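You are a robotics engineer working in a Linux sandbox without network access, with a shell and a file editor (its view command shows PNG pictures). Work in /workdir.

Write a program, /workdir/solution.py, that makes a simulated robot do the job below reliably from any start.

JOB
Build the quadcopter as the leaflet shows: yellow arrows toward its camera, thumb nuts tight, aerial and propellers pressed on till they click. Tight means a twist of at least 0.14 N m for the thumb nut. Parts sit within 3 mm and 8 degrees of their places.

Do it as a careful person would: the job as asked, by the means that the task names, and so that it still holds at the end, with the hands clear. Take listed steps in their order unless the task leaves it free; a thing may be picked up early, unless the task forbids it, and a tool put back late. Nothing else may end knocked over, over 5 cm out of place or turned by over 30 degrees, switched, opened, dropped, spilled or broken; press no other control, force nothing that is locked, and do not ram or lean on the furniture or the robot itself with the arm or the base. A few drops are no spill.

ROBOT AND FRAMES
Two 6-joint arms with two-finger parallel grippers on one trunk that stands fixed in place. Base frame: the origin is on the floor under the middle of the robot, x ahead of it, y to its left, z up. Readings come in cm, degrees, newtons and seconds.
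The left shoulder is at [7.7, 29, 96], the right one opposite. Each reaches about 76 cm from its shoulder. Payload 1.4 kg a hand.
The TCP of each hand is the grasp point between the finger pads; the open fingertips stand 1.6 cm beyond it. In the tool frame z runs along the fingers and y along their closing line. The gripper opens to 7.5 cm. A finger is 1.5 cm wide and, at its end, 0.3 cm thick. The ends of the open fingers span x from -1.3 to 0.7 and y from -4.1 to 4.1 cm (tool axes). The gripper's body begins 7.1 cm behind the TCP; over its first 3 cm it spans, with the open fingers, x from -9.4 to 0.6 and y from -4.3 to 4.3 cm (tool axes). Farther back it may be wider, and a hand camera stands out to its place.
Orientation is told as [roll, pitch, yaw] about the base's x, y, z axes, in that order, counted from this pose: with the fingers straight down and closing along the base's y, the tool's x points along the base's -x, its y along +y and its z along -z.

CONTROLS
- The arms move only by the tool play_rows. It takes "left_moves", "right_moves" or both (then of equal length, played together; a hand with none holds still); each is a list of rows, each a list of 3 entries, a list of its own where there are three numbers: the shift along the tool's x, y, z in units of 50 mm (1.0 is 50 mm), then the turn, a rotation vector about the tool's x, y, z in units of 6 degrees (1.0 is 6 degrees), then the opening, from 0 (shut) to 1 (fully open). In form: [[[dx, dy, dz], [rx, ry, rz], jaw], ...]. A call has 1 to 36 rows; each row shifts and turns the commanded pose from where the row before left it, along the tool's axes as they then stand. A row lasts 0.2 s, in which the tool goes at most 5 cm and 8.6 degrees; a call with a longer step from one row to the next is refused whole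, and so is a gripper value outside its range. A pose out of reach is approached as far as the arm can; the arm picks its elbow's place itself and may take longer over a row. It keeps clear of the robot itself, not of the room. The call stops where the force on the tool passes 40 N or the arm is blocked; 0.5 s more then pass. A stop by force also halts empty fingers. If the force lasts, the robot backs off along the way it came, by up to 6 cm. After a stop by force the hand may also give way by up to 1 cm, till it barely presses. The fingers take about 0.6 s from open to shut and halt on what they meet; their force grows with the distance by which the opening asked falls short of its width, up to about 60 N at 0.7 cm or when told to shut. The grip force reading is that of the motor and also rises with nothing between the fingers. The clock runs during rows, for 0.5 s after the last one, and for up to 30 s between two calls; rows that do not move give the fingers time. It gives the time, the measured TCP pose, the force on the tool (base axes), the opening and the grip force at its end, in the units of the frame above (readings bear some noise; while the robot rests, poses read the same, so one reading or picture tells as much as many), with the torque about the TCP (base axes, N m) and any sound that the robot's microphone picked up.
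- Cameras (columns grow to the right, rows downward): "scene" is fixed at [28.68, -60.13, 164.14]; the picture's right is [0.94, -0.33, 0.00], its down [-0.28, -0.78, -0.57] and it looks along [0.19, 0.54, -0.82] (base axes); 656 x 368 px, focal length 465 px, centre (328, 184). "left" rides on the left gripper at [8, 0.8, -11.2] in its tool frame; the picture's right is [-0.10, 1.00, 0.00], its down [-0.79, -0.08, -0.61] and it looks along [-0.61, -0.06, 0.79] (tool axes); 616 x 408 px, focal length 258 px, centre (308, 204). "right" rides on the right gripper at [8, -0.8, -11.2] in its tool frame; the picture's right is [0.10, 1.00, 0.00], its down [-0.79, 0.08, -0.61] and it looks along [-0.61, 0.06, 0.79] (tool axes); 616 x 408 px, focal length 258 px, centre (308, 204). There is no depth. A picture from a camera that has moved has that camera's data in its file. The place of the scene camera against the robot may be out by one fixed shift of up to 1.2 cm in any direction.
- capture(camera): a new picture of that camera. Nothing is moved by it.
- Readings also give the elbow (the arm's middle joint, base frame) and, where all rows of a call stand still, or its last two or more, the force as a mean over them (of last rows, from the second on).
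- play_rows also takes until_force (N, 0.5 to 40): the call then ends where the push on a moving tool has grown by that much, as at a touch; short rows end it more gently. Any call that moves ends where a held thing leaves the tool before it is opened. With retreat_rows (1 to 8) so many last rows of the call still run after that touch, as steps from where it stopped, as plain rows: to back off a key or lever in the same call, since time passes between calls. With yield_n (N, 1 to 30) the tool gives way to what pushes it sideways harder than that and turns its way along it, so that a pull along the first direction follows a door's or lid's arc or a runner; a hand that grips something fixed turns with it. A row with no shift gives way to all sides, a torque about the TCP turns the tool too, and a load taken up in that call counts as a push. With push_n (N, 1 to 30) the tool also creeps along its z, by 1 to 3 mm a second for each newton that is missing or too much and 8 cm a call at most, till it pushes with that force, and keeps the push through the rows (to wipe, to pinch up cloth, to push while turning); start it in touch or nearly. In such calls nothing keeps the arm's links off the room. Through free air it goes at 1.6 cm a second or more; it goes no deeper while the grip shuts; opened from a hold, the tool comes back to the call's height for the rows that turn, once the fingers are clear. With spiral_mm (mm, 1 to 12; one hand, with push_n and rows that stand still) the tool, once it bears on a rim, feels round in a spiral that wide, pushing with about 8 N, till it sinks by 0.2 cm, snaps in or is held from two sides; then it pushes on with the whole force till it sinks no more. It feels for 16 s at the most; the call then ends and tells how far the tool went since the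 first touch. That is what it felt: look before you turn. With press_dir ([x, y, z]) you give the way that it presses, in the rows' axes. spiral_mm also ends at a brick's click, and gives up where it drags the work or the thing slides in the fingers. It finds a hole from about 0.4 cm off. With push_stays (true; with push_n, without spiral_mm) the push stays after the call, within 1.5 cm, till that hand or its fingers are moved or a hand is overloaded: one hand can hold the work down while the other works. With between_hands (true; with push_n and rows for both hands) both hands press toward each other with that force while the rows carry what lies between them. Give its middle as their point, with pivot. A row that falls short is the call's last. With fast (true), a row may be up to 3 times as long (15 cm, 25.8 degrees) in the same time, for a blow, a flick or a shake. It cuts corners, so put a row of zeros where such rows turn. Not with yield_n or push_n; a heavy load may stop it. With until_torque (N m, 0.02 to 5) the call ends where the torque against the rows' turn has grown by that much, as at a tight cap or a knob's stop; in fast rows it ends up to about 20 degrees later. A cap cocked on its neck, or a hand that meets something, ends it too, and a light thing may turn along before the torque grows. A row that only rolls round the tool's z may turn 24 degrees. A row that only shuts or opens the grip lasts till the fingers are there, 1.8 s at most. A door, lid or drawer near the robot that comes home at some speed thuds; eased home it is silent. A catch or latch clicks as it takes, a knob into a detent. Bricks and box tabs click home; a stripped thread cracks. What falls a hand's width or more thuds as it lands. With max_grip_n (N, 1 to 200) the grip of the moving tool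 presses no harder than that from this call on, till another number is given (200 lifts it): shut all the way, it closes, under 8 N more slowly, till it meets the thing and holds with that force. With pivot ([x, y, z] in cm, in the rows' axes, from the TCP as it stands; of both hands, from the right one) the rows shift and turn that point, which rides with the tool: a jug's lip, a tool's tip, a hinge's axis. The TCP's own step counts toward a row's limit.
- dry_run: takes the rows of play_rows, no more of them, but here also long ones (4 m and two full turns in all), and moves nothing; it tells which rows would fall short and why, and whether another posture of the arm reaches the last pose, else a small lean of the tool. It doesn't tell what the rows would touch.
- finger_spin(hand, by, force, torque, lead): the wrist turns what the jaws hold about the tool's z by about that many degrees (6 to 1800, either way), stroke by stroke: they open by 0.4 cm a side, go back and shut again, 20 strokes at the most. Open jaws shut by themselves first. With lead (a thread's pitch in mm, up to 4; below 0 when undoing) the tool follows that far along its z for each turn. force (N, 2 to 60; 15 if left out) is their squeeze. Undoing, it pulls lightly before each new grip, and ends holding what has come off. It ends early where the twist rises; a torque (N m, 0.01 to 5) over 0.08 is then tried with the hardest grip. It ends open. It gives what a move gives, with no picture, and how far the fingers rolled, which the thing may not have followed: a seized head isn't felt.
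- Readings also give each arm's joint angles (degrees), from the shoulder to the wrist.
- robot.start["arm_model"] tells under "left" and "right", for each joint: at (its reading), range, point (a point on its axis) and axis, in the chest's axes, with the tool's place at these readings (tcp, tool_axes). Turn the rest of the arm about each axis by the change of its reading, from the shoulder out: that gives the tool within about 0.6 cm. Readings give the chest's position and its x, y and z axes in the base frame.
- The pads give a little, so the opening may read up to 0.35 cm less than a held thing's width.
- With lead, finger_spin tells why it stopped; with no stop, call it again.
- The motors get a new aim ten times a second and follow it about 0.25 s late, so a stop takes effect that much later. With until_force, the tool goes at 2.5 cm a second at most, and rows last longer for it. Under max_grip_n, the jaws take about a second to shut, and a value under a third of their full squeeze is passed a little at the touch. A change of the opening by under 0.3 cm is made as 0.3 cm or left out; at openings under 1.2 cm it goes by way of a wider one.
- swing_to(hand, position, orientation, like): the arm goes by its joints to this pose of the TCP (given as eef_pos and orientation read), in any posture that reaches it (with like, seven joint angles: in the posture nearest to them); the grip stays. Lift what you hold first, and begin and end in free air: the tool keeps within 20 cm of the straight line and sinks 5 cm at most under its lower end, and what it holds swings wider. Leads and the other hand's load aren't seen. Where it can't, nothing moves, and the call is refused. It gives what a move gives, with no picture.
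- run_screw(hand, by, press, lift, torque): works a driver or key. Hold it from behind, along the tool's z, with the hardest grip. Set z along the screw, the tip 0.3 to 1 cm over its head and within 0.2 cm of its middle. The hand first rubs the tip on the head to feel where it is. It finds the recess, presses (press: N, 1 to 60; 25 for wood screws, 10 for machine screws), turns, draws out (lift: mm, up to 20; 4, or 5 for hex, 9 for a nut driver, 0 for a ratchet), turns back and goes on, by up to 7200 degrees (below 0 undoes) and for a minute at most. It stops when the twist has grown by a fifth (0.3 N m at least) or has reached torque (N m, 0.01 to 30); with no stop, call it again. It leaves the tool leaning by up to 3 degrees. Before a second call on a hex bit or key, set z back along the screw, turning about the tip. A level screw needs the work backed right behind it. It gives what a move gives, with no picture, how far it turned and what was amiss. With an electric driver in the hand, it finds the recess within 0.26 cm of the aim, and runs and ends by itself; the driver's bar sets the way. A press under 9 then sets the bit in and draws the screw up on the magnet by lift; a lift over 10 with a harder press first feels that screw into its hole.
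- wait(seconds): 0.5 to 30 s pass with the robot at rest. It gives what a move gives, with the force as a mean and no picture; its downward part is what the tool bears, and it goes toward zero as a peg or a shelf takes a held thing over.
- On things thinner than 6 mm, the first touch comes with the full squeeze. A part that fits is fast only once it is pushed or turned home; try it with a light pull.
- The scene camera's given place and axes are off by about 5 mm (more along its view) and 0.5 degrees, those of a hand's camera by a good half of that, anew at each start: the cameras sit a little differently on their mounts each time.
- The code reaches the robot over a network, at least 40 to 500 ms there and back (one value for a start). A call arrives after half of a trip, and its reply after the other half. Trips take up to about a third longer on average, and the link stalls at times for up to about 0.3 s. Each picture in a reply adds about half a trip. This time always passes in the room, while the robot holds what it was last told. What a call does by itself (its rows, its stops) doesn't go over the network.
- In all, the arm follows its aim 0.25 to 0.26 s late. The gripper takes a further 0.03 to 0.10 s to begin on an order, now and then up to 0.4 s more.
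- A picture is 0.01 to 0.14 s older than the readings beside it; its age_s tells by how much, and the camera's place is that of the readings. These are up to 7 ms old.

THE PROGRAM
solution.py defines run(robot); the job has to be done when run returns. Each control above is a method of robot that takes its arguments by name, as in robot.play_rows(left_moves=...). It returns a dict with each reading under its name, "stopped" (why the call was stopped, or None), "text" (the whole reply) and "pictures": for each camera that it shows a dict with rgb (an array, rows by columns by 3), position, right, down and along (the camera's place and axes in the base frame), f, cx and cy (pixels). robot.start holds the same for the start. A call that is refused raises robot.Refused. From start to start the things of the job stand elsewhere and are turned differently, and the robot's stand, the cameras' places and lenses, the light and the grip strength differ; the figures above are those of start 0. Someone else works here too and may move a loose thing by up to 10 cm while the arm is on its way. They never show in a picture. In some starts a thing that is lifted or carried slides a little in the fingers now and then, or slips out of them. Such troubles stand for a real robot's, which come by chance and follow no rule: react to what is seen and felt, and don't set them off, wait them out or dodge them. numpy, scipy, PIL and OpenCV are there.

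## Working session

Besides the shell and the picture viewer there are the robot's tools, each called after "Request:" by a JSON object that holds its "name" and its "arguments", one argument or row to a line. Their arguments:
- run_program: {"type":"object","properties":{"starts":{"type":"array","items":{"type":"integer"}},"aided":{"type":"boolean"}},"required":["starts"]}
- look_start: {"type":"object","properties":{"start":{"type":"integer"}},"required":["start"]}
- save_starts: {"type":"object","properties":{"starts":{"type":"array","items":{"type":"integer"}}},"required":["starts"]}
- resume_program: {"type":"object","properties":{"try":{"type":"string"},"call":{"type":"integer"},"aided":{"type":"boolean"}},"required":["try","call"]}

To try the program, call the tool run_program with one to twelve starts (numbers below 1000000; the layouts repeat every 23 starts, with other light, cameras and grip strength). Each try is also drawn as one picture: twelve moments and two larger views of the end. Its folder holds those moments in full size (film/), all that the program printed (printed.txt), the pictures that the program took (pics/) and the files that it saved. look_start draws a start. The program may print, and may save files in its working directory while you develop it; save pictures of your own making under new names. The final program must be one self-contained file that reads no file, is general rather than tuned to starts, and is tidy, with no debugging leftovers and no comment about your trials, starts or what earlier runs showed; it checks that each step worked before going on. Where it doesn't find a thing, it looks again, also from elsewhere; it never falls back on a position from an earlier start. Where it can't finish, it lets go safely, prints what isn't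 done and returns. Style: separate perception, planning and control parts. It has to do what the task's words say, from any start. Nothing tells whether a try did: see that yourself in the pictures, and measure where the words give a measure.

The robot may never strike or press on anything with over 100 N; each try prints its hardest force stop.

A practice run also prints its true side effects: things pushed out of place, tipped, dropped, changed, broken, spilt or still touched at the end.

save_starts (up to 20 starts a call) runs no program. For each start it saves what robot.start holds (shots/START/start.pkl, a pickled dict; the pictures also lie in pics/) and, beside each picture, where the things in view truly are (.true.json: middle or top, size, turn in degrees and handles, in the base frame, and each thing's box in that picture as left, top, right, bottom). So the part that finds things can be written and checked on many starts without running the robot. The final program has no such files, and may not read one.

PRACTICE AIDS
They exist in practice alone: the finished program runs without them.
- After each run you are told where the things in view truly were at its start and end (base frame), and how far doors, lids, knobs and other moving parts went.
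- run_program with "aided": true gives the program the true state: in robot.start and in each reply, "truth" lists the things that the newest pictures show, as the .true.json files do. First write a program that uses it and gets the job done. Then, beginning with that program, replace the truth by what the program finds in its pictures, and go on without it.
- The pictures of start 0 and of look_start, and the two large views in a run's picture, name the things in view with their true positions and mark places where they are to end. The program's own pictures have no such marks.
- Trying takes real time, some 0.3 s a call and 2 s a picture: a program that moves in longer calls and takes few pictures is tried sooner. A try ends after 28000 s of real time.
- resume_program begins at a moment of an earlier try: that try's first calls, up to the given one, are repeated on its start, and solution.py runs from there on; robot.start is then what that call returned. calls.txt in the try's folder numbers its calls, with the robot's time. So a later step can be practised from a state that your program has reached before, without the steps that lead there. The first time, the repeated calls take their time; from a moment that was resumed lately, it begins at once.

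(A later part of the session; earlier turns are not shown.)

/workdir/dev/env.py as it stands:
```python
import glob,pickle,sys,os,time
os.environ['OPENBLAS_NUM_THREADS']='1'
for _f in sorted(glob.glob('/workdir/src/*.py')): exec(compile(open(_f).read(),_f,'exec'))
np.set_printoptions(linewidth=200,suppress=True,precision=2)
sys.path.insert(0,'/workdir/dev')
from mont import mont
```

View /tmp/m.png

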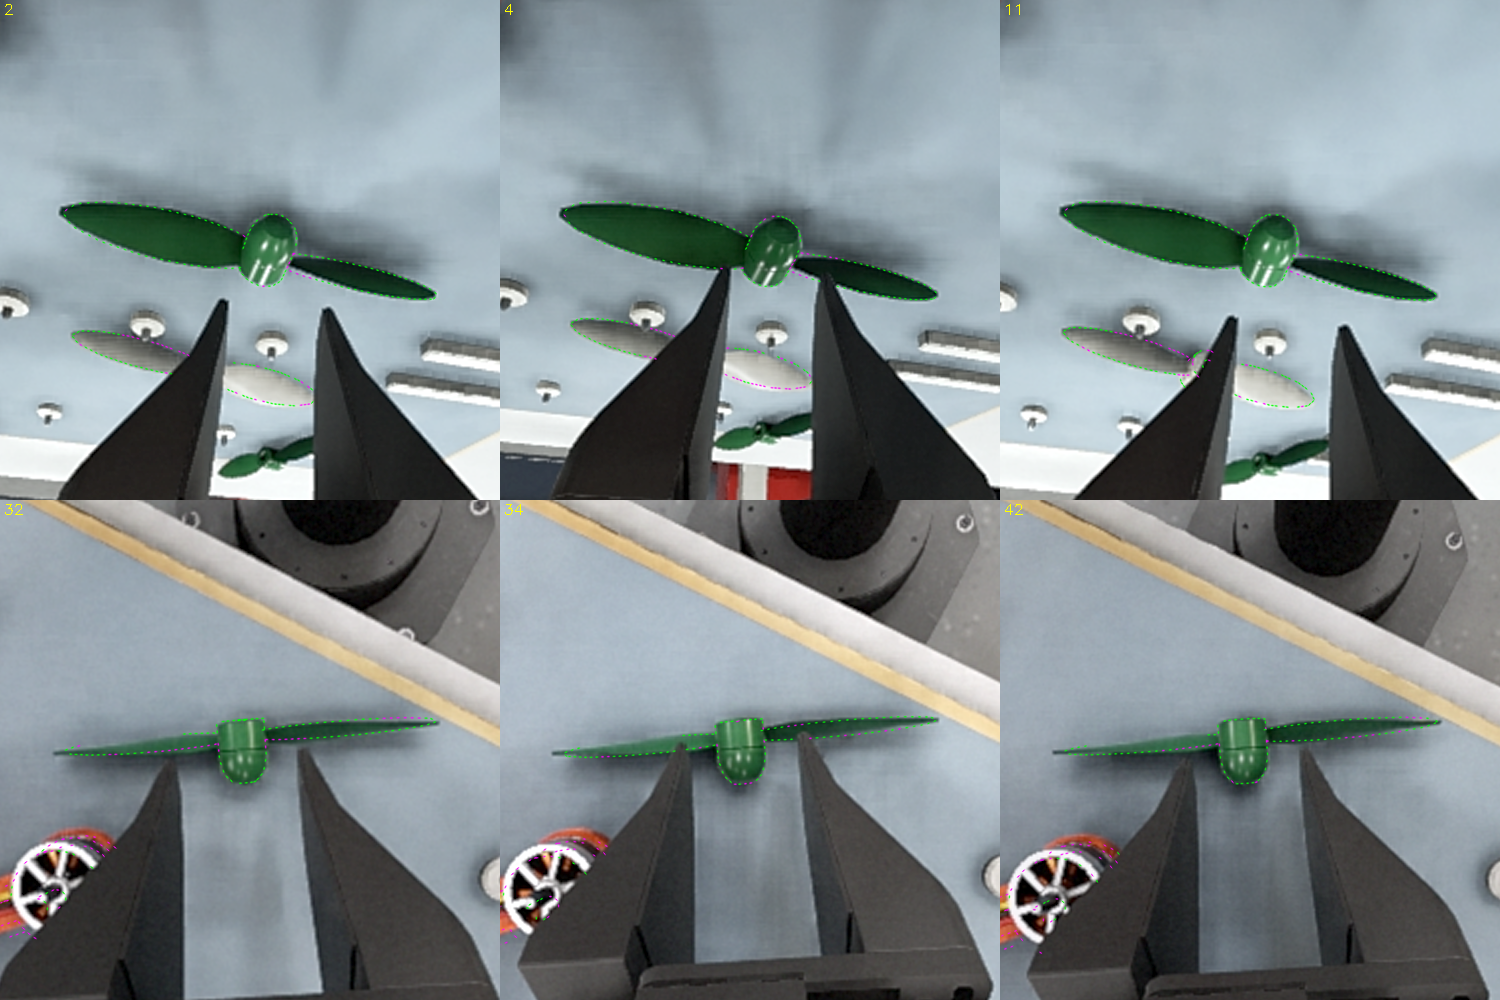

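```bash
cd /workdir && cat src/60_plan.py
```

```text
# =================================================================================== planning: room

def tool_pose(position, bearing, lean, spin=0.0):
    """The fingers lean from straight down toward a bearing, and are then spun about their own axis."""
    return moved(turn(Z, bearing) @ turn(Y, -np.asarray(lean)) @ pose(FINGERS_DOWN) @ turn(Z, spin), position)


def thinned(points, spacing):
    return points[np.unique(np.round(points / spacing), axis=0, return_index=True)[1]]


CAMERA = box((-1.5, 1.5), (-2.2, 2.2), (-2.6, 0.2), "dark").placed(shift(8, 0, -11.2) @ turn(Y, rad(-37.7)))
HAND = Shape([*PALM.solids, CAMERA, box((-2, 8.5), (-0.8, 0.8), (-13.3, -11.7), "dark"),
              rod(3.6, (-20, -13), "dark", at=(-4.4, 0), sides=8)], spacing=0.5)


def hand_clouds():
    """Points on the fingertips, the fingers and the rest of the hand, each with the side that it opens to."""
    finger = FINGERS[0]
    tip = finger.cloud[finger.cloud[:, 2] > -0.9]
    tip = np.vstack([finger.solids[0].corners, thinned(tip[tip[:, 2] < 1.2], 0.55), [(0, 0, 1.55), (0, 0.22, 1.55)]])
    shank = thinned(finger.cloud[finger.cloud[:, 2] < -1.2], 1.2)
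    rest = np.vstack([CAMERA.corners, thinned(HAND.cloud, 2.2)])
    pairs = [np.vstack([np.c_[points * [1, side, 1], np.full(len(points), side / 2)] for side in (1, -1)]) for points in (tip, shank)]
    return *pairs, np.c_[rest, np.zeros(len(rest))]


FINGERTIPS, SHANKS, HAND_BULK = hand_clouds()
# What stands round the mat, in its axes: the table, the leaflet behind the mat, and room for other things.
SURROUNDINGS = Shape([box((-21.5, 40), (-60, 60), (-1, TABLE_TOP - MAT_TOP), "white"), box((29, 40), (-60, 60), (0, 30), "white"),
                      Solid([(x, y, z) for x, z in ((21.5, 0), (40, 0), (29, 28), (40, 28)) for y in (-20, 20)], "white"),
                      *(box((-21, 40), (56 * side, 60 * side), (0, 10), "white") for side in (1, -1))], spacing=20)


class Relief:
    """The heights of bodies on a grid, once for each of three margins round them."""
    CELL, MARGINS, LOW, SIZE = 0.1, (1, 4, 10), np.array([15, -80]), (950, 1600)

    def __init__(self, bodies):
        self.heights = np.zeros((len(self.MARGINS), *self.SIZE), np.float32)
        for body in bodies:
            (i, j), patch = self._patch(body.shape, body.pose.tobytes())
            field = self.heights[:, i:i + patch.shape[1], j:j + patch.shape[2]]
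            np.maximum(field, patch[:, :field.shape[1], :field.shape[2]], out=field)

    @classmethod
    @functools.lru_cache(200)
    def _patch(cls, shape, packed_pose):
        """The first cell and the heights of the piece of the grid that one body covers."""
        at = moved(np.frombuffer(packed_pose).reshape(4, 4), np.r_[-cls.LOW, 0])
        cells = apply(at, shape.corners)[:, :2] / cls.CELL
        first = np.maximum(cells.min(0) - max(cls.MARGINS) - 1, 0).astype(int)
        heights = np.zeros(np.maximum(cells.max(0) + max(cls.MARGINS) + 2 - first, 1).astype(int), np.float32)
        normals = shape.normals @ at[:3, :3].T
        planes = np.split(np.c_[normals, shape.levels + normals @ at[:3, 3]], shape.starts[1:])
        for solid, own in zip(shape.solids, planes):
            corners, own = apply(at, solid.corners), own[own[:, 2] > 0.15]
            outline = cv2.convexHull(np.round(8 * (corners[:, :2] / cls.CELL - first - 0.5))[:, ::-1].astype(np.int32))
            i, j = np.nonzero(cv2.fillConvexPoly(np.zeros(heights.shape, np.uint8), outline, 1, shift=3))
            tops = (own[:, 3] - (np.c_[i, j] + first + 0.5) * cls.CELL @ own[:, :2].T) / own[:, 2]
            heights[i, j] = np.maximum(heights[i, j], tops.min(1, initial=corners[:, 2].max()))
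        discs = [cv2.getStructuringElement(cv2.MORPH_ELLIPSE, (2 * margin + 1,) * 2) for margin in cls.MARGINS]
        return first, np.array([cv2.dilate(heights, disc) for disc in discs])

    def gaps(self, poses, points, margins, widths=0.0):
        """For each margin and pose, the least height of the points over the relief.

        A fourth column of the points tells what share of the width they move along y.
        """
        points = np.c_[points[:, :3], np.ones(len(points)), points[:, 3:].sum(1)].T.astype(np.float32)
        rows = np.concatenate([poses[:, :3], poses[:, :3, 1:2] * np.reshape(widths, (-1, 1, 1))], 2).astype(np.float32)
        rows[:, :2, 3] -= self.LOW
        rows[:, :2] /= self.CELL
        gaps = np.zeros((len(margins), len(poses)))
        for first in range(0, len(poses), 1000):
            x, y, z = np.swapaxes(rows[first:first + 1000], 0, 1) @ points
            cells = x.astype(np.int32) * self.SIZE[1] + y.astype(np.int32)
            gaps[:, first:first + 1000] = [(z - self.heights[k].take(cells, mode="clip")).min(1) for k in margins]
        return gaps

    def hand_cost(self, tools, widths, openings):
        """How tight it is for a hand to come straight down to these poses and shut; infinite where it would touch."""
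        costs, rows = np.zeros(len(tools)), np.arange(len(tools))
        checks = [(FINGERTIPS, openings, (0, 1, 2), 0.12, 0.4), (HAND_BULK, openings, (2,), 0.4, 2),
                  (SHANKS, openings, (1, 2), 0.2, 0.6), (FINGERTIPS, widths, (0,), 0.12, 0.13)]
        for cloud, apart, margins, least, ample in checks:
            gaps = self.gaps(tools[rows], cloud, margins, apart[rows])
            costs[rows] += np.where(gaps[0] < least, np.inf, 0.5 * np.clip((ample - gaps) / (ample - least), 0, 1).sum(0))
            rows = rows[np.isfinite(costs[rows])]
        return costs

    def part_cost(self, kind, poses):
        """Infinite where a part that comes straight down to these poses would be too near to something."""
        return np.where(self.gaps(poses, kind.shape.cloud, [1])[0] > -0.1, 0, np.inf)


def reach_cost(chain, tools, rise=3.0):
    """How near to the arm's limits it is to be at these poses, and so far over them."""
    room = chain.room(tools)
    rows = room > 0.2
    room[rows] = np.minimum(room[rows], chain.room(moved(tools[rows], rise * Z)) + 0.2)
    return np.where(room > 0.2, 0.3 * np.maximum(3.5 - room, 0) + np.maximum(1.5 - room, 0) ** 2, np.inf)


def push_cost(chain, kind, poses, tools):
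    """How hard it is for the arm to press a part home with its tool at these poses."""
    joints = chain.joints_for(tools)
    lead = kind.push * chain.lead(joints, (inverse(tools) @ poses)[:, :3, 3], kind in PROPELLERS)
    beyond = np.maximum(chain.limits[:, 0] - joints - 1.3 * lead, joints + 1.3 * lead - chain.limits[:, 1])
    return (np.abs(lead).max(1) / rad(8)) ** 2 + np.maximum(beyond, 0).sum(1) / rad(2)


# ================================================================================== planning: grips

# A way to hold a part: the tool's pose and the point between the pads in the part's axes, the width
# there, the cost, and what it adds to the cost to fit the part with this grip.
Grip = collections.namedtuple("Grip", "pose site width cost fitting")
LEANS = [-45, -40, -30, -20, -10, 0, 10, 20, 30, 35, 40, 45, 50, 55, 60]


def handle(site, bearings, width, depths, leans=LEANS, cost=0.0, fitting=0.0, axes=np.eye(4)):
    """Grips on a site of a part, from bearings and with leans in degrees, and with the fingertips so far past it."""
    return [Grip(moved(axes @ tool_pose((0, 0, 0), rad(bearing), rad(lean)), site) @ shift(0.38 * max(depth, 0), 0, depth - 1.55),
                 site, width, cost + 1.2 * (max(depths) - depth), fitting + 0.3 * ((lean - 15) / 25) ** 2)
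            for bearing in bearings for lean in leans for depth in depths]


def end_handle(site, width, depths, cost, pitch=0.0):
    """Grips that shut along a part's z, or so far off it, while it lies on its side."""
    return [grip for side in (1, -1) for grip in handle(site, (0, 180), width, depths, LEANS, cost, np.inf, turn(X, pitch + side * np.pi / 2))]


def handles_of(kind):
    along, across, all_round, over = (0, 180), (90, 270), range(0, 360, 30), range(-140, 141, 5)
    if kind in (ORANGE_ARM, BLUE_ARM):
        return [*(grip for x, fitting in ((2.4, 0), (3.6, 0.4), (6.0, 2.5)) for grip in handle((x, 0, 0.45), along, 1.56, (0.45, 0.7, 1.0), fitting=fitting)),
                *handle((-1, 0, 0.6), along, 1.62, (0.1, 0.4), cost=2, fitting=np.inf),
                *handle((MOTOR_OUT, 0, 1.75), all_round, 2.72, [0.2], LEANS[3:], 0.7, 6),
                *handle((MOTOR_OUT, 0, 1.9), across, 2.72, (0.4, 0.9), over[::2], 1, np.inf),
                *handle((MOTOR_OUT, 0, -0.9), across, 1.55, [0.4], range(-180, 180, 10), 1, np.inf)]
    if kind is POWER_BOARD:
        return [grip for bearing, width in zip(range(0, 360, 90), (3.22, 3.36) * 2) for back, cost in ((0, 0), (1.1, 0.7))
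                for grip in handle(apply(turn(Z, rad(bearing)), (-back, 0, 1.1)), [bearing], width, (-0.1, 0.15, 0.5), cost=cost)]
    if kind is DECK:
        return [*(grip for x in (0, -1.5, 1.5) for grip in handle((x, 0, 1.2), along, 3.0, (0, 0.25, 0.55), cost=0.5 * abs(x))),
                *handle((0, 0, 1.2), across, 5.0, (0, 0.25, 0.55), cost=0.3),
                *handle((-SOCKET_BACK, 0, 2.5), all_round, 1.52, (-0.1, 0.35), LEANS[5:], 0.8, 1.5)]
    if kind is SPACER:
        return handle((0, 0, 1.55), [0], 1.27, (0.2, 0.5, 0.8), over)
    if kind is NUT:
        return handle((0, 0, 0.85), [0], 2.1, (0, 0.2, 0.45), over)
    if kind is AERIAL:
        return [*handle((0, 0, 5.85), [0], 3.8, (0.5, 1.0, 1.4), over), *handle((0, 0, 1.45), [0], 1.24, (-0.1, 0.3), over, 1, np.inf),
                *handle((0, 0, 3.2), [0], 0.6, [0.4], over, 1.2, np.inf), *end_handle((0, 1.2, 6.03), 1.49, (0.1, 0.5), 1.2)]
    return [*handle((0, 0, 0.85), along, 1.57, (0.1, 0.3, 0.55)),
            *handle((0, 0, 1.35), across, 1.57, (-0.2, 0, 0.2, 0.4), range(-100, 101, 5), 0.5, 2.5),
            *end_handle((0, 0, 1), 2.0, (-0.1, 0.3), 1),
            *(grip for side in (1, -1) for grip in end_handle((2.6 * side, 0, 0.54), 0.2, (-0.1, 0.3), 2.5, side * BLADE_PITCH[kind.name]))]


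# Rows of grips that can be used: the gripped part's pose, the grip's number, and the hand's pose, width and opening.
Options = collections.namedtuple("Options", "poses grips tools widths openings costs")


class Grips:
    """The ways of holding one kind of part. Its twins are the turns that leave it as it is."""
    PLAY, LEAST_PLAY = 0.45, 0.25
    PLAY_COSTS = {LEAST_PLAY: 2.0, 0.5: 0.6, 0.85: 0.0, 1.4: 0.0}

    def __init__(self, kind):
        self.kind = kind
        self.poses, self.sites, self.widths, self.costs, self.fitting = map(np.array, zip(*handles_of(kind)))
        spins = turn(Z, rad(np.arange(0, 360, 15.0)))
        self.twins = (kind.symmetries[:, None] @ spins).reshape(-1, 4, 4) if kind.is_round else kind.symmetries

    def at(self, poses, costs=0.0, play=PLAY):
        """The grips from above on the part at each of these poses."""
        tools = poses[:, None] @ self.poses
        turns, grips = np.nonzero((tools[..., 2, 2] < -0.4) & (np.abs(tools[..., 2, 1]) < 0.6))
        costs = np.broadcast_to(costs, len(poses))[turns] + self.costs[grips]
        return Options(poses[turns], grips, tools[turns, grips], self.widths[grips], self.widths[grips] + 2 * play, costs)

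    def loosely(self, at):
        """The grips on a part that lies so, with those that turn it a little as the fingers shut on it."""
        exact, rows = self.at(at @ self.twins), []
        sites, closing = apply(exact.poses, self.sites[exact.grips, None])[:, 0], exact.tools[:, :3, 1]
        slopes = np.arcsin(closing[:, 2])
        for levelling, twist, play in itertools.product((0, 1), rad([0, 12, -12, 24, -24, 33, -33]), self.PLAY_COSTS):
            needed = (np.abs(slopes) > 0.04 * levelling - 1e-6) & (np.abs(slopes) < 0.5 + (1 - levelling)) & (play < 1 + 3 * abs(twist))
            step = turn(Z, twist, sites) @ turn(unit(np.cross(closing, Z)), -levelling * slopes, sites)
            costs = exact.costs + 4 * (abs(twist) + levelling * np.abs(slopes)) + self.PLAY_COSTS[play]
            option = Options(step @ exact.poses, exact.grips, step @ exact.tools, exact.widths, exact.widths + 2 * play, costs)
            rows.append([column[needed & (option.openings < FULL_OPENING)] for column in option])
        return Options(*map(np.concatenate, zip(*rows)))

    def lapsing(self, at):
        """The grips that leave a part so, with those from which it still has to tip back to its rest."""
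        tilts = rad([0, 10, -10, 20, -20] if self.kind in PROPELLERS and at[2, 2] > 0.9 else [0])
        poses = at @ self.twins[:, None] @ shift(z=0.85 * np.abs(np.sin(tilts))) @ turn(X, tilts)
        return self.at(poses.reshape(-1, 4, 4), np.tile(3 * np.abs(tilts), len(self.twins)))

    def usable(self, found, at, relief):
        """Those options in which the open hand gets past the relief, and past the part itself as it lies."""
        costs = found.costs + 3 * np.abs(found.tools[:, 2, 1])
        own = Relief([Body(self.kind.shape, at)])
        near, farther = own.gaps(found.tools, FINGERTIPS, (0, 1), found.openings)
        costs = np.where((near > 0.1) & (np.abs(found.tools[:, 2, 1]) < 0.45), costs + 0.6 * (farther < 0.1) + 2 * np.maximum(0.3 - near, 0), np.inf)
        rows = np.flatnonzero(np.isfinite(costs))
        costs[rows] += relief.hand_cost(found.tools[rows], found.widths[rows], found.openings[rows])
        rows = np.flatnonzero(np.isfinite(costs))
        costs[rows[own.gaps(found.tools[rows], SHANKS, [0], found.openings[rows])[0] < 0.1]] = np.inf
        return Options(*(column[np.isfinite(costs)] for column in found._replace(costs=costs)))


grips_of = functools.cache(Grips)


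# ================================================================================== planning: moves

# Where a part is taken up: its pose as the shut fingers have it, and how far they must open before.
Taking = collections.namedtuple("Taking", "part pose opening")
# Where a part is let go: at its slot, or at a spot where it will come to this rest.
Leaving = collections.namedtuple("Leaving", "pose slot rest")
# One pick and place. The grip is the tool's pose in the part's axes.
Move = collections.namedtuple("Move", "side grip width taking leaving cost")
STROKE_STEP = rad(7.5)


class Table:
    """For each hand and grip, the cheapest way to take up or to leave a part."""

    def __init__(self, kind):
        self.costs = np.full((len(SIDES), len(grips_of(kind).poses)), np.inf)
        self.ways = np.empty(self.costs.shape, object)

    def offer(self, hand, grips, costs, way):
        """Takes in rows of grips and costs; way gives what is to be kept for a row."""
        order = np.argsort(costs)
        for row in order[np.unique(grips[order], return_index=True)[1]]:
            if costs[row] < self.costs[hand, grips[row]]:
                self.costs[hand, grips[row]], self.ways[hand, grips[row]] = costs[row], way(row)


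class Planner:
    """Finds the next move on a part's way to its slot, by free spots on the mat if need be.
< truncated lines 248-361 >
...[0]):
                    waits = len(waiting) > 2 or any(other is earlier.taking.part for earlier in waiting)
                    return None if waits else self._parking(other, steps, waiting + [move])
        return move

    def _takings(self, parts, kind, fixed, loose=None):
        table, grips = Table(kind), grips_of(kind)
        for part in parts:
            found = grips.usable(grips.loosely(part.pose), part.pose, fixed)
            crowding = (loose or self.loose_relief(part)).hand_cost(found.tools, found.widths, found.openings)
            costs = found.costs + np.minimum(crowding, self.CLEARING_COST) + part.failures * RANDOM.uniform(0, 2, len(crowding))
            for hand, chain in enumerate(self.scene.chains):
                table.offer(hand, found.grips, costs + reach_cost(chain, found.tools),
                            lambda row: Taking(part, found.poses[row], found.openings[row]))
        return table

    def _fittings(self, slots, ghosts):
        kind = slots[0].kind
        table, grips, fixed, loose = Table(kind), grips_of(kind), self.fixed_relief(ghosts), self.loose_relief()
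        spins = rad(np.arange(0, 360, 15.0) if kind.is_round or kind in PROPELLERS else np.zeros(1))
        for slot in slots:
            askew = (kind in PROPELLERS) * 1.0 * (np.abs(np.sin(spins)) > 0.1)
            at = slot.goal
            found = grips.usable(grips.at(at @ turn(Z, spins), askew, Grips.LEAST_PLAY), at, fixed)
            crowding = loose.hand_cost(found.tools, found.widths, found.openings)
            costs = found.costs + np.minimum(crowding, self.CLEARING_COST) + grips.fitting[found.grips]
            for hand, chain in enumerate(self.scene.chains):
                effort = reach_cost(chain, found.tools, slot.entry + 1.2) + push_cost(chain, kind, found.poses, found.tools)
                table.offer(hand, found.grips, costs + effort, lambda row: Leaving(found.poses[row], slot, None))
        return table

    def _add_spots(self, parts, goals, spots, ghosts, keep_clear=()):
        """Offers to the table of spots those from which further moves lead these parts to the goals."""
        scene, kind, layers = self.scene, parts[0].kind, []
        relief = self.fixed_relief([*ghosts, *scene.loose])
        crowded = Relief([*scene.holders, *scene.built, *scene.loose, *ghosts, *keep_clear])
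        for rest in kind.rests[:kind.rests_on_mat]:
            steps = self._free_places(kind, rest, crowded)[:80 if kind.is_round else 300]
            if len(steps):
                taking = self._spot_table(kind, True, rest, steps, relief)
                alike = kind not in PROPELLERS or rest[2, 2] < 0.9
                layers.append((rest, steps, taking[0], *(taking if alike else self._spot_table(kind, False, rest, steps, relief))))
        for rest, steps, taking, leaving, poses in layers * 4:
            onward = (taking + np.minimum(goals.costs, spots.costs)).min((1, 2)) + self.MOVE_COST + 1.5 * (rest[2, 2] < 0.9)
            carried = cdist(steps[:, :2, 3], [part.middle[:2] for part in parts]).min(1)
            totals = leaving + (onward + 0.025 * carried)[:, None, None]
            for hand, (best, costs) in enumerate(zip(totals.argmin(0), totals.min(0))):
                spots.offer(hand, np.arange(len(best)), costs, lambda row: Leaving(poses(best[row], hand, row), None, steps[best[row]] @ rest))

    def _free_places(self, kind, rest, relief):
        """Random shifts and turns that bring a part from its rest to where it lies free on the mat."""
        places = apply(self.scene.mat.pose, RANDOM.uniform([-16, -40, 0], [12, 40, 0], (3000, 3)))
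        steps = shift(*places.T[:2]) @ turn(Z, RANDOM.uniform(-np.pi, np.pi, len(places)))
        corners = apply(steps @ rest, kind.shape.corners[::4])
        steps = steps[beyond_mat(self.scene.mat, corners.reshape(-1, 3)).reshape(len(steps), -1).max(1) < -1]
        return steps[relief.gaps(moved(steps @ rest, -MAT_TOP / 2 * Z), thinned(kind.shape.cloud, 0.8), [2])[0] > 0]

    def _spot_table(self, kind, taking, rest, steps, relief):
        """The cost for each spot, hand and grip, and a function that gives the pose of the part gripped so."""
        grips, middle = grips_of(kind), shift(*self.scene.mat.pose[:2, 3])
        at = middle @ rest
        found = grips.usable(grips.at(at @ grips.twins) if taking else grips.lapsing(at), at, Relief([self.scene.mat]))
        steps = steps @ inverse(middle)
        tools = steps[:, None] @ found.tools
        reach = np.array([reach_cost(chain, tools.reshape(-1, 4, 4)).reshape(tools.shape[:2]) for chain in self.scene.chains])
        spots, rows = np.nonzero(np.isfinite(reach).any(0))
        room = relief.hand_cost(tools[spots, rows], found.widths[rows], found.openings[rows]) + found.costs[rows]
        table = np.full((len(steps), len(SIDES), len(grips.poses)), np.inf)
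        chosen = np.zeros(table.shape, int)
        for hand, costs in enumerate(room + reach[:, spots, rows]):
            order = np.argsort(-costs)
            cells = spots[order], hand, found.grips[rows[order]]
            table[cells], chosen[cells] = costs[order], rows[order]
        return table, lambda spot, hand, grip: steps[spot] @ found.poses[chosen[spot, hand, grip]]

    def stroke(self, nut, seat):
        """The hand that can make the longest clockwise sweep round a nut at its seat, and its poses on the way."""
        grips, relief = grips_of(NUT), Relief([*(body for body in self.scene.built if body is not nut), *self.scene.loose])
        upright = grips.poses[grips.poses[:, 2, 2] < -0.5][:, None]
        bearings = np.arange(0, -2 * np.pi, -STROKE_STEP)
        tools = shift(*seat[:3, 3]) @ turn(Z, bearings) @ upright
        flat, sweeps = tools.reshape(-1, 4, 4), []
        widths = np.full(len(flat), grips.widths[0])
        room = relief.hand_cost(flat, widths, widths + 2 * Grips.LEAST_PLAY) + 1.5 * (flat[:, 2, 3] - flat[:, 2, 3].min())
        for side, chain in zip(SIDES, self.scene.chains):
            costs = (room + reach_cost(chain, flat, 2)).reshape(tools.shape[:2])
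            totals = np.zeros(costs.shape)
            for length in range(1, len(bearings) // 3):
                totals += np.roll(costs, 1 - length, 1)
                grip, first = np.unravel_index(totals.argmin(), totals.shape)
                merit = np.log(length) - 0.25 * totals[grip, first] / length
                sweeps.append((merit, side, np.roll(tools[grip], -first, 0)[:length]))
        return max(sweeps, key=lambda sweep: sweep[0])[1:]

    @staticmethod
    def _best(kind, takings, leavings):
        totals, grips = takings.costs + leavings.costs, grips_of(kind)
        best = hand, grip = np.unravel_index(totals.argmin(), totals.shape)
        if np.isfinite(totals[best]):
            return Move(SIDES[hand], grips.poses[grip], grips.widths[grip], takings.ways[best], leavings.ways[best], totals[best])
        return None


# ================================================================================= planning: routes

# Balls round the hand and the wrist: x, y, z and radius in the tool's axes.
HAND_BALLS = np.array([(0, 0, 0, 1.9), (-1, 2.5, -1, 2.7), (-1, -2.5, -1, 2.7), (-3, 0, -4.5, 5.2), (-4.4, 0, -8, 6),
                       (-4.4, 0, -13, 4), (-4.4, 0, -17, 5), (8.6, 0, -12, 2.7), (3.5, 0, -12.5, 2.2)])
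FOREARM_RADIUS, ARMS_APART = 4.5, 4.0
# Left hand's stations for the survey: x, y, z, and bearing, lean and spin in degrees.
SURVEY = [(60, 40, 92, -30, 30, 45), (54, 48, 88, -30, 15, 45), (48, 48, 88, 0, 0, 90), (36, 48, 88, -30, 30, 0),
          (42, 32, 88, 30, 15, -45), (60, 32, 92, 30, 30, 0), (54, 24, 92, 0, 15, 0), (42, 24, 88, 0, -10, 0),
          (36, 0, 92, 0, 15, 0), (48, 0, 92, -30, 15, 90), (54, 8, 92, -30, 15, 90), (60, 24, 92, -30, 15, 90)]


def survey_stations(relief, scatter):
    """Pairs of poses; the right hand goes round the mirrored stations half a round later, which keeps the hands apart."""
    left = np.array(SURVEY, float)
    stations = np.vstack([left, np.roll(left * [1, -1, 1, -1, 1, -1], len(left) // 2, axis=0)])
    stations += scatter * RANDOM.uniform([-3, -3, 0, -8, -5, -15], [0, 3, 0, 8, 5, 15], stations.shape)
    tools = tool_pose(stations[:, :3], *rad(stations[:, 3:].T))
    tools[:, 2, 3] += np.clip(3 - relief.gaps(tools, np.vstack([FINGERTIPS, HAND_BULK]), [2], FULL_OPENING)[0], 0, 6)
    return zip(*np.split(tools, 2))


def home_pose(chain):
    return tool_pose((44, 40 * chain.sign, 96), 0, rad(15))


def aside_pose(chain):
    return tool_pose((30, 48 * chain.sign, 100), 0, rad(15))


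def paced(route, speed=1.0):
    """Thins a dense route out to one pose a row, easing in and out."""
    shifts = norm(np.diff(route[:, :3, 3], axis=0), axis=1) / 4.0
    turns = norm(rotvec(inverse(route[:-1]) @ route[1:]), axis=1) / rad(8)
    effort = np.r_[0, np.cumsum(np.maximum(shifts, turns))] / speed
    count = math.ceil(effort[-1] + 1.9)
    rates = np.minimum(np.minimum(np.arange(1, count + 1) * 0.35, (np.arange(count, 0, -1) - 0.6) * 0.35), 1)
    return route[np.minimum(np.searchsorted(effort, np.cumsum(rates) / rates.sum() * effort[-1]), len(route) - 1)]


def route_between(chain, start, goal, relief, load):
    """Rows of poses from start to goal: straight up, over the relief by even turns of the joints, straight down.

    The load holds the points of what is carried, in the tool's axes.
    """
    points = np.vstack([FINGERTIPS, SHANKS, HAND_BULK, np.c_[load, np.zeros(len(load))]])
    for level in np.arange(min(start[2, 3], goal[2, 3]), MAT_TOP + 30, 1.5):
        ends = np.array([moved(at, max(level - at[2, 3], 0) * Z) for at in (start, goal)])
        swing = chain.true_tool(np.linspace(*chain.joints_for(chain.reachable(ends)), 120))
        away = np.minimum(*(norm(swing[:, :3, 3] - at[:3, 3], axis=1) + 5 * angle_between(swing[:, :3, 0], at[:3, 0]) for at in ends))
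        gaps = np.minimum(*(relief.gaps(swing, points, [2], width)[0] for width in (0, FULL_OPENING)))
        if np.all(gaps > np.minimum(1 + 0.5 * away, 3)):
            break
    rise, descent = chain.reachable(blend(start, ends[0], 40)), chain.reachable(blend(ends[1], goal, 40))
    return paced(np.concatenate([[start], rise, swing[1:-1], descent]))


def arm_balls(chain, tools):
    """Balls round the forearm and the hand for each of these poses."""
    points = apply(chain.placement(), chain.forward(chain.joints_for(tools))[1])
    forearm = points[:, 2:3] + np.linspace(0, 1, 5)[:, None] * (points[:, 3:4] - points[:, 2:3])
    return np.concatenate([apply(tools, HAND_BALLS[:, :3]), forearm], 1), np.r_[HAND_BALLS[:, 3], [FOREARM_RADIUS] * 5]


def arm_gaps(chain, tools, other_chain, other_tools):
    """The gap between the two arms for each pair of their poses."""
    (a, radii), (b, other_radii) = arm_balls(chain, tools), arm_balls(other_chain, other_tools)
    distances = cdist(a.reshape(-1, 3), b.reshape(-1, 3)).reshape(*a.shape[:2], *b.shape[:2])
    return (distances - radii[:, None, None] - other_radii).min((1, 3))


def staggered(chains, routes):
    """The two routes with one of them delayed as little as keeps the arms apart, or None if nothing does."""
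    gaps = arm_gaps(chains[0], routes[0], chains[1], routes[1])
    clear = ndimage.minimum_filter(gaps, 3, mode="nearest") >= min(ARMS_APART, gaps[0, 0] - 0.7, gaps[-1, -1] - 0.7)
    lengths = np.array(gaps.shape)
    delays = [np.array([max(-k, 0), max(k, 0)]) for k in range(-lengths[1] - 1, lengths[0] + 2)]
    for delay in sorted(delays, key=lambda delay: ((lengths + delay).max(), delay.sum())):
        rows = np.clip(np.arange((lengths + delay).max())[:, None] - delay, 0, lengths - 1)
        if clear[rows[:, 0], rows[:, 1]].all():
            return [route[own] for route, own in zip(routes, rows.T)]
    return None


def viewpoints(chain, point, distances, slopes, relief):
    """Random free poses from which a hand's camera sees a point within these distances and slopes, and its lines of sight."""
    count = 5000
    bearings = heading(point - chain.foot) + RANDOM.uniform(-1.3, 1.3, count)
    lenses = tool_pose((0, 0, 0), bearings, RANDOM.uniform(-0.2, 0.9, count), RANDOM.uniform(-1.5, 1.5, count)) @ chain.mount
    sights = (lenses[:, :3, :3] @ unit(RANDOM.uniform([-0.75, -0.5, 1], [0.75, -0.22, 1], (count, 3)))[..., None])[..., 0]
    lenses[:, :3, 3] = point - RANDOM.uniform(*distances, (count, 1)) * sights
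    tools = lenses @ inverse(chain.mount)
    rows = np.flatnonzero((chain.room(tools) > 2) & (-sights[:, 2] > slopes[0]) & (-sights[:, 2] < slopes[1]))
    rows = rows[relief.gaps(tools[rows], np.vstack([FINGERTIPS, HAND_BULK]), [2], FULL_OPENING)[0] > 3]
    return tools[rows], point - lenses[rows, :3, 3]


def watch_pose(chain, present, point, other_chain, other_tools, other_width, relief, built, margin):
    """A pose from which an idle hand's camera sees a point well, and from the side of the other hand's view."""
    tools, sights = viewpoints(chain, point, (15, 30), (0.2, 0.8), relief)
    rows = arm_gaps(chain, tools, other_chain, other_tools).min(1) > ARMS_APART + margin
    if not rows.any():
        return None
    tools, sights = tools[rows], sights[rows]
    sideways = unit(np.cross(point - (other_tools[0] @ other_chain.mount)[:3, 3], Z))
    merits = np.abs(unit(sights) @ sideways) + 0.3 * unit(sights)[:, 2] - norm(sights, axis=1) / 25 - norm(tools[:, :3, 3] - present[:3, 3], axis=1) / 150
    marks = np.array([(0.7 * a, 0.7 * b, z) for a, b in CORNERS for z in (0, 1)] + [(0, 0, 0.2)] * 4)
    eyes, towards = np.repeat(point - sights, len(marks), 0), (sights[:, None] + marks).reshape(-1, 3)
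    hidden = np.zeros(len(eyes), bool)
    fingers = [Body(shape, other_tools[0] @ shift(y=side * other_width / 2)) for shape, side in zip(FINGERS, (1, -1))]
    for body in [Body(HAND, other_tools[0]), *fingers, *built]:
        hidden |= body.shape.cast(apply(inverse(body.pose), eyes), unit(towards) @ body.pose[:3, :3])[0] < norm(towards, axis=1) - 0.9
    return tools[np.argmax(merits - 2 * hidden.reshape(len(tools), -1).mean(1))]


def round_of(chains, point, count, relief):
    """So many pairs of poses from which the hands see a point from sides as different as can be."""
    choices, seen, pairs = [viewpoints(chain, point, (22, 34), (0.45, 1), relief) for chain in chains], [], []
    for _ in range(count):
        pair = [aside_pose(chain) for chain in chains]
        for own in np.argsort([norm(chain.foot - point) for chain in chains]):
            tools, sights = choices[own]
            rows = np.flatnonzero(arm_gaps(chains[own], tools, chains[1 - own], pair[1 - own][None])[:, 0] > ARMS_APART + 5)
            if len(rows):
                novelty = cdist(unit(sights[rows]), seen).min(1) if seen else 0
                best = rows[np.argmax(novelty - norm(sights[rows], axis=1) / 40)]
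                pair[own] = tools[best]
                seen.append(unit(sights[best]))
        pairs.append(pair)
    return pairs
```

```bash
cd /workdir && python3 dev/show.py 014_1 77 79 87 90 91 94 95 153 156 2>&1 | tail -3
```

```text
(no output)
```

```bash
cd /workdir && sed -n 246,365p src/60_plan.py; cat src/55_scene.py
```

```text
class Planner:
    """Finds the next move on a part's way to its slot, by free spots on the mat if need be.

    Ghosts are bodies that aren't there yet, but that a move should allow for.
    """
    MOVE_COST, CLEARING_COST = 3.0, 8.0

    def __init__(self, scene):
        self.scene, self.within_reach = scene, set()

    def fixed_relief(self, ghosts=()):
        scene = self.scene
        return Relief([scene.mat, Body(SURROUNDINGS, scene.mat.pose), *scene.holders, *scene.built, *ghosts])

    def loose_relief(self, *left_out):
        return Relief([body for body in self.scene.loose if body not in left_out])

    def next_move(self, steps):
        """The next move for these open slots of each step, or None if there is no way."""
        for part in self.scene.loose:
            if part not in self.within_reach:
                self.within_reach.add(part)
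                move = self._shut_in(part, steps) and self._parking(part, steps, [])
                if move:
                    self.within_reach.remove(part)
                    return move
        farthest = max(slot.goal[0, 3] for slot in steps[0])
        for slots in ([slot for slot in steps[0] if slot.goal[0, 3] > farthest - 3], steps[0]):
            for kind in dict.fromkeys(slot.kind for slot in slots):
                parts = [part for part in self.scene.loose if part.kind is kind]
                takings = self._takings(parts, kind, self.fixed_relief())
                leavings = self._fittings([slot for slot in slots if slot.kind is kind], [])
                if np.isinf(takings.costs.min() + leavings.costs.min()):
                    continue
                if (takings.costs + leavings.costs).min() > takings.costs.min() + leavings.costs.min() + self.MOVE_COST:
                    self._add_spots(parts, leavings, leavings, [])
                move = self._cleared(self._best(kind, takings, leavings) or self._fetching(kind, takings), steps, [])
                if move:
                    return move
        return None

    def adapted(self, chain, held, width, leaving):
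        """The way of leaving a part that has slid in the fingers: at its slot if that can still be done, else at a spot."""
        kind, slot = held.kind, leaving.slot
        if slot:
            spins = rad(np.arange(-180, 180, 7.5) if kind.is_round or kind in PROPELLERS else np.zeros(1))
            poses, widths = leaving.pose @ turn(Z, spins), np.full(len(spins), width)
            tools = poses @ inverse(held.pose)
            costs = self.fixed_relief(self.scene.loose).hand_cost(moved(tools, 0.15 * Z), widths, widths + 2 * Grips.LEAST_PLAY)
            costs += reach_cost(chain, tools, slot.entry + 0.5) + push_cost(chain, kind, poses, tools) + 2 * np.abs(spins)
            if costs.min() < 8:
                return Leaving(poses[costs.argmin()], slot, None)
        return self.any_spot(chain, kind, inverse(held.pose), width, leaving.pose)

    def any_spot(self, chain, kind, grip, width, at):
        """A free and handy spot for a part that is now held so and at this pose; it is set as level as the hand allows."""
        twins = kind.rests[0] @ grips_of(kind).twins
        up = twins[np.argmax(twins[:, 2, :3] @ at[2, :3]), 2, :3]
        relief = self.fixed_relief(self.scene.loose)
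        crowded, found = Relief([*self.scene.holders, *self.scene.built, *self.scene.loose]), []
        for share in (1, 0.75, 0.5, 0.25, 0):
            lying = laid(kind.shape, tipped(at, -up, share))
            steps = self._free_places(kind, lying, crowded)[:800]
            fall = max(MAT_TOP + 0.3 - apply(lying @ grip, FINGERTIPS[:, :3] + FINGERTIPS[:, 3:] * Y * (width + 1))[:, 2].min(), 0)
            poses, widths = moved(steps @ lying, fall * Z), np.full(len(steps), width)
            costs = relief.hand_cost(poses @ grip, widths, widths + 2 * Grips.PLAY) + reach_cost(chain, poses @ grip)
            costs += 0.15 * np.abs(steps[:, 0, 3] - 45) + 0.03 * norm(poses[:, :3, 3] - at[:3, 3], axis=1)
            costs += 5 * min(angle_between(up, lying[2, :3]), 1) + 4 * fall
            rest = settled(kind.shape, lying, kind.weight_at)
            found += [(costs[row], Leaving(poses[row], None, steps[row] @ rest)) for row in np.argsort(costs)[:1] if np.isfinite(costs[row])]
        return min(found, key=lambda item: item[0])[1] if found else None

    def _fetching(self, kind, takings):
        """A move that brings a part to a handier spot, by whichever grip can take it up."""
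        grips = grips_of(kind)
        for hand, grip in np.transpose(np.unravel_index(np.argsort(takings.costs, None)[:6], takings.costs.shape)):
            taking = takings.ways[hand, grip]
            leaving = taking and self.any_spot(self.scene.chains[hand], kind, grips.poses[grip], grips.widths[grip], taking.pose)
            if leaving:
                return Move(SIDES[hand], grips.poses[grip], grips.widths[grip], taking, leaving, takings.costs[hand, grip])
        return None

    def _ghosts(self, kind, steps):
        """The parts that will have been fitted when it is the turn of this kind."""
        before = itertools.takewhile(lambda slots: all(slot.kind is not kind for slot in slots), steps)
        return [Body(slot.kind.shape, slot.goal) for slots in before for slot in slots]

    def _shut_in(self, part, steps):
        """Whether a part will be hard to get at once those before it are fitted."""
        ghosts = self._ghosts(part.kind, steps)
        now, then = (self._takings([part], part.kind, self.fixed_relief(more), Relief([])).costs.min() for more in ([], ghosts))
        return then > now + self.MOVE_COST

    def _parking(self, part, steps, waiting):
        """A move that puts a part where it is out of the way of the drone and of the waiting moves."""
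        kind, ghosts = part.kind, self._ghosts(part.kind, steps)
        slots = [slot for slots in steps for slot in slots if slot.kind is kind]
        keep_clear = [Body(slot.kind.shape, slot.goal) for slot in steps[0]]
        for move in waiting:
            for at in (move.taking.pose, move.leaving.pose):
                keep_clear += [Body(shape, at @ move.grip) for shape in (HAND, *FINGERS)] + [Body(move.taking.part.shape, at)]
        spots = Table(kind)
        self._add_spots([part], self._fittings(slots, ghosts), spots, ghosts, keep_clear)
        return self._cleared(self._best(kind, self._takings([part], kind, self.fixed_relief()), spots), steps, waiting)

    def _cleared(self, move, steps, waiting):
        """The move itself, or the one that takes away a loose part that is in its way."""
        if move is None:
            return None
        part = move.taking.part
        poses = np.array([move.taking.pose, move.leaving.pose])
        widths, openings = np.full(2, move.width), np.array([move.taking.opening, move.width + 2 * Grips.LEAST_PLAY])
        for other in self.scene.loose:
            if other is not part and norm(poses[:, :3, 3] - other.middle, axis=1).min() < 28:
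                relief = Relief([other])
                if np.isinf(relief.hand_cost(poses @ move.grip, widths, openings).sum() + relief.part_cost(part.kind, poses[1:])[0]):
                    waits = len(waiting) > 2 or any(other is earlier.taking.part for earlier in waiting)
                    return None if waits else self._parking(other, steps, waiting + [move])
        return move



class Scene:
    """What the pictures have shown: the mat and its holders, the drone so far, and the loose and carried parts."""
    DOUBTFUL, CONVINCING = 0.12, 0.22

    def __init__(self, views, chains):
        self.chains = list(chains.values())
        calibrate_on_features(views, chains)
        self.mat, self.holders, self.built, self.loose, self.carried = find_mat(views), [], [], [], []
        self.bare = grid(np.arange(-16, 17.0), np.arange(-41, 42.0), [0]).reshape(-1, 3)
        self.mat_colours = {}
        self.balance(views)
        Fit(views, self.bodies, Unknowns({self.mat: self.mat.belief(1.5, 2)}, [], [])).run(30, 24, 14, 8)
        self.calibrate(views, 8, 4)
        self.holders = [Body(shape, self.mat.pose @ at) for shape, at in HOLDERS]
        evidence = self.evidence(views)
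        self.built = find(BASE, 1, evidence, views, self.bodies, lifts=[0])
        evidence.explain(*self.built)
        self.find_missing(evidence, views)
        self.calibrate(views, 4, 3)
        for base in self.built:
            base.pose = shift(*base.pose[:3, 3]) @ turn(Z, heading(base.pose[:3, 0]))

    @property
    def bodies(self):
        return [self.mat, *self.holders, *self.built, *self.loose, *self.carried]

    def missing(self, kind):
        return kind.count - sum(body.kind is kind for body in self.bodies)

    def balance(self, views):
        """Sets the white balance of views; one that shows too little of the mat gets that of its camera's last."""
        for view in views:
            if take_mat_colour(view, apply(self.mat.pose, self.bare)):
                self.mat_colours[view.side] = view.mat_colour
            view.mat_colour = self.mat_colours.get(view.side, view.mat_colour)

    def calibrate(self, views, *reaches):
        """Fits the arms' calibration and all bodies at once, with the mat level at its height."""
        level = shift(*self.mat.pose[:2, 3], MAT_TOP) @ turn(Z, heading(self.mat.pose[:3, 0]))
        beliefs = {body: body.belief(0.5, 10) for body in self.bodies}
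        beliefs[self.mat] = level, np.diag(np.array([3, 3, 0.005, 1e-4, 1e-4, 0.1]) ** -2)
        Fit(views, self.bodies, Unknowns(beliefs, [view.stance for view in views], self.chains)).run(*reaches)

    def evidence(self, views):
        """What the views show on and round the mat, besides the bodies that are known."""
        corners = apply(self.mat.pose, self.mat.shape.corners)
        evidence = Evidence(views, (*corners.min(0)[:2] - [4, 8], MAT_TOP - 0.2), (*corners.max(0)[:2] + 8, MAT_TOP + 4.6))
        evidence.explain(*self.bodies[1:])
        return evidence

    def find_missing(self, evidence, views, *ways_of_lying):
        for kind in filter(self.missing, LOOSE_KINDS):
            for part in find(kind, self.missing(kind), evidence, views, self.bodies, *ways_of_lying):
                self.loose.append(part)
                evidence.explain(part)

    def review(self, views):
        """Fits the loose parts that these views show well, and forgets those that they don't bear out."""
        for part in list(self.loose):
            best = views_of(part, views, self.bodies, 4, 1 / 60)
            if len(best) > 1 and self.refit(part, best, 0.3) < self.DOUBTFUL:
                self.loose.remove(part)

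    def search(self, views):
        """Looks for the missing parts as they may lie on and round the mat."""
        self.review(views)
        self.find_missing(self.evidence(views), views)

    def search_near(self, views, place):
        """Looks for the missing parts round a place, where they may also lie aslant or on the drone."""
        self.review(views)
        top = max(apply(body.pose, body.shape.high)[2] for body in self.built) if norm(place - self.built[0].middle) < 25 else MAT_TOP + 1.6
        evidence = Evidence(views, (*place[:2] - 18, MAT_TOP - 0.2), (*place[:2] + 18, top + 4))
        evidence.explain(*self.bodies[1:])
        tilts = [np.eye(4), *(turn(axis, rad(22)) for axis in (X, -X, Y, -Y))]
        self.find_missing(evidence, views, np.arange(-0.5, min(top - MAT_TOP, 7.2), 0.45), tilts)

    def best_fit(self, part, poses, views, shift_spread, turn_spread):
        """Fits a part from each of these poses and keeps the fit that agrees best; tells how well that is."""
        fits = []
        for part.pose in poses:
            Fit(views, self.bodies, Unknowns({part: part.belief(shift_spread, turn_spread)}, [], [])).run(round(4 + 25 * np.max(shift_spread)), 7, 4)
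            fits.append((agreement(part, views, self.bodies), part.pose))
        score, part.pose = max(fits, key=lambda fit: fit[0])
        return score

    def refit(self, part, views, spread):
        """Fits a lying part that is about so far from where it is believed to be; tells how well it agrees."""
        before, spreads = part.pose, ((spread, spread, 0.1), (3, 3, 40 * spread / part.shape.radius))
        score = self.best_fit(part, [before], views, *spreads)
        if score < self.CONVINCING:
            around = [moved(before, 1.5 * spread * np.array([a, b, 0])) for a, b in CORNERS]
            score = self.best_fit(part, [part.pose, *around], views, *spreads)
        return score

    def measure(self, beliefs, views, *reaches):
        """Fits parts together with the stances of the arms, by the drone as it stands; tells how well each agrees."""
        stances = [stance for view in views for stance in view.stances.values()]
        Fit(views, self.bodies, Unknowns(beliefs, stances, []), self.built).run(*reaches)
        return [agreement(part, views, self.bodies) for part in beliefs]

    def find_in_hand(self, part, views):
        """Fits a carried part that may have slid or swung far between the pads; tells how well it agrees."""
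        pads = np.array([0, 0, 0.9])
        slides = [shift(x, 0, z) for x, z in ((0, 0), (0.6, 0), (-0.6, 0), (0, 0.6))]
        swings = turn(Y, rad([10, -10, 20, -20, 35, -35, 55, -55, 80, -80]), pads)
        spins = [] if part.kind.is_round else turn(part.pose[:3, 2], rad([12, -12, 30, -30]), pads)
        return self.best_fit(part, np.array([*slides, *swings, *spins]) @ part.pose, views, (0.3, 0.06, 0.3), (3, 8, 3))
```

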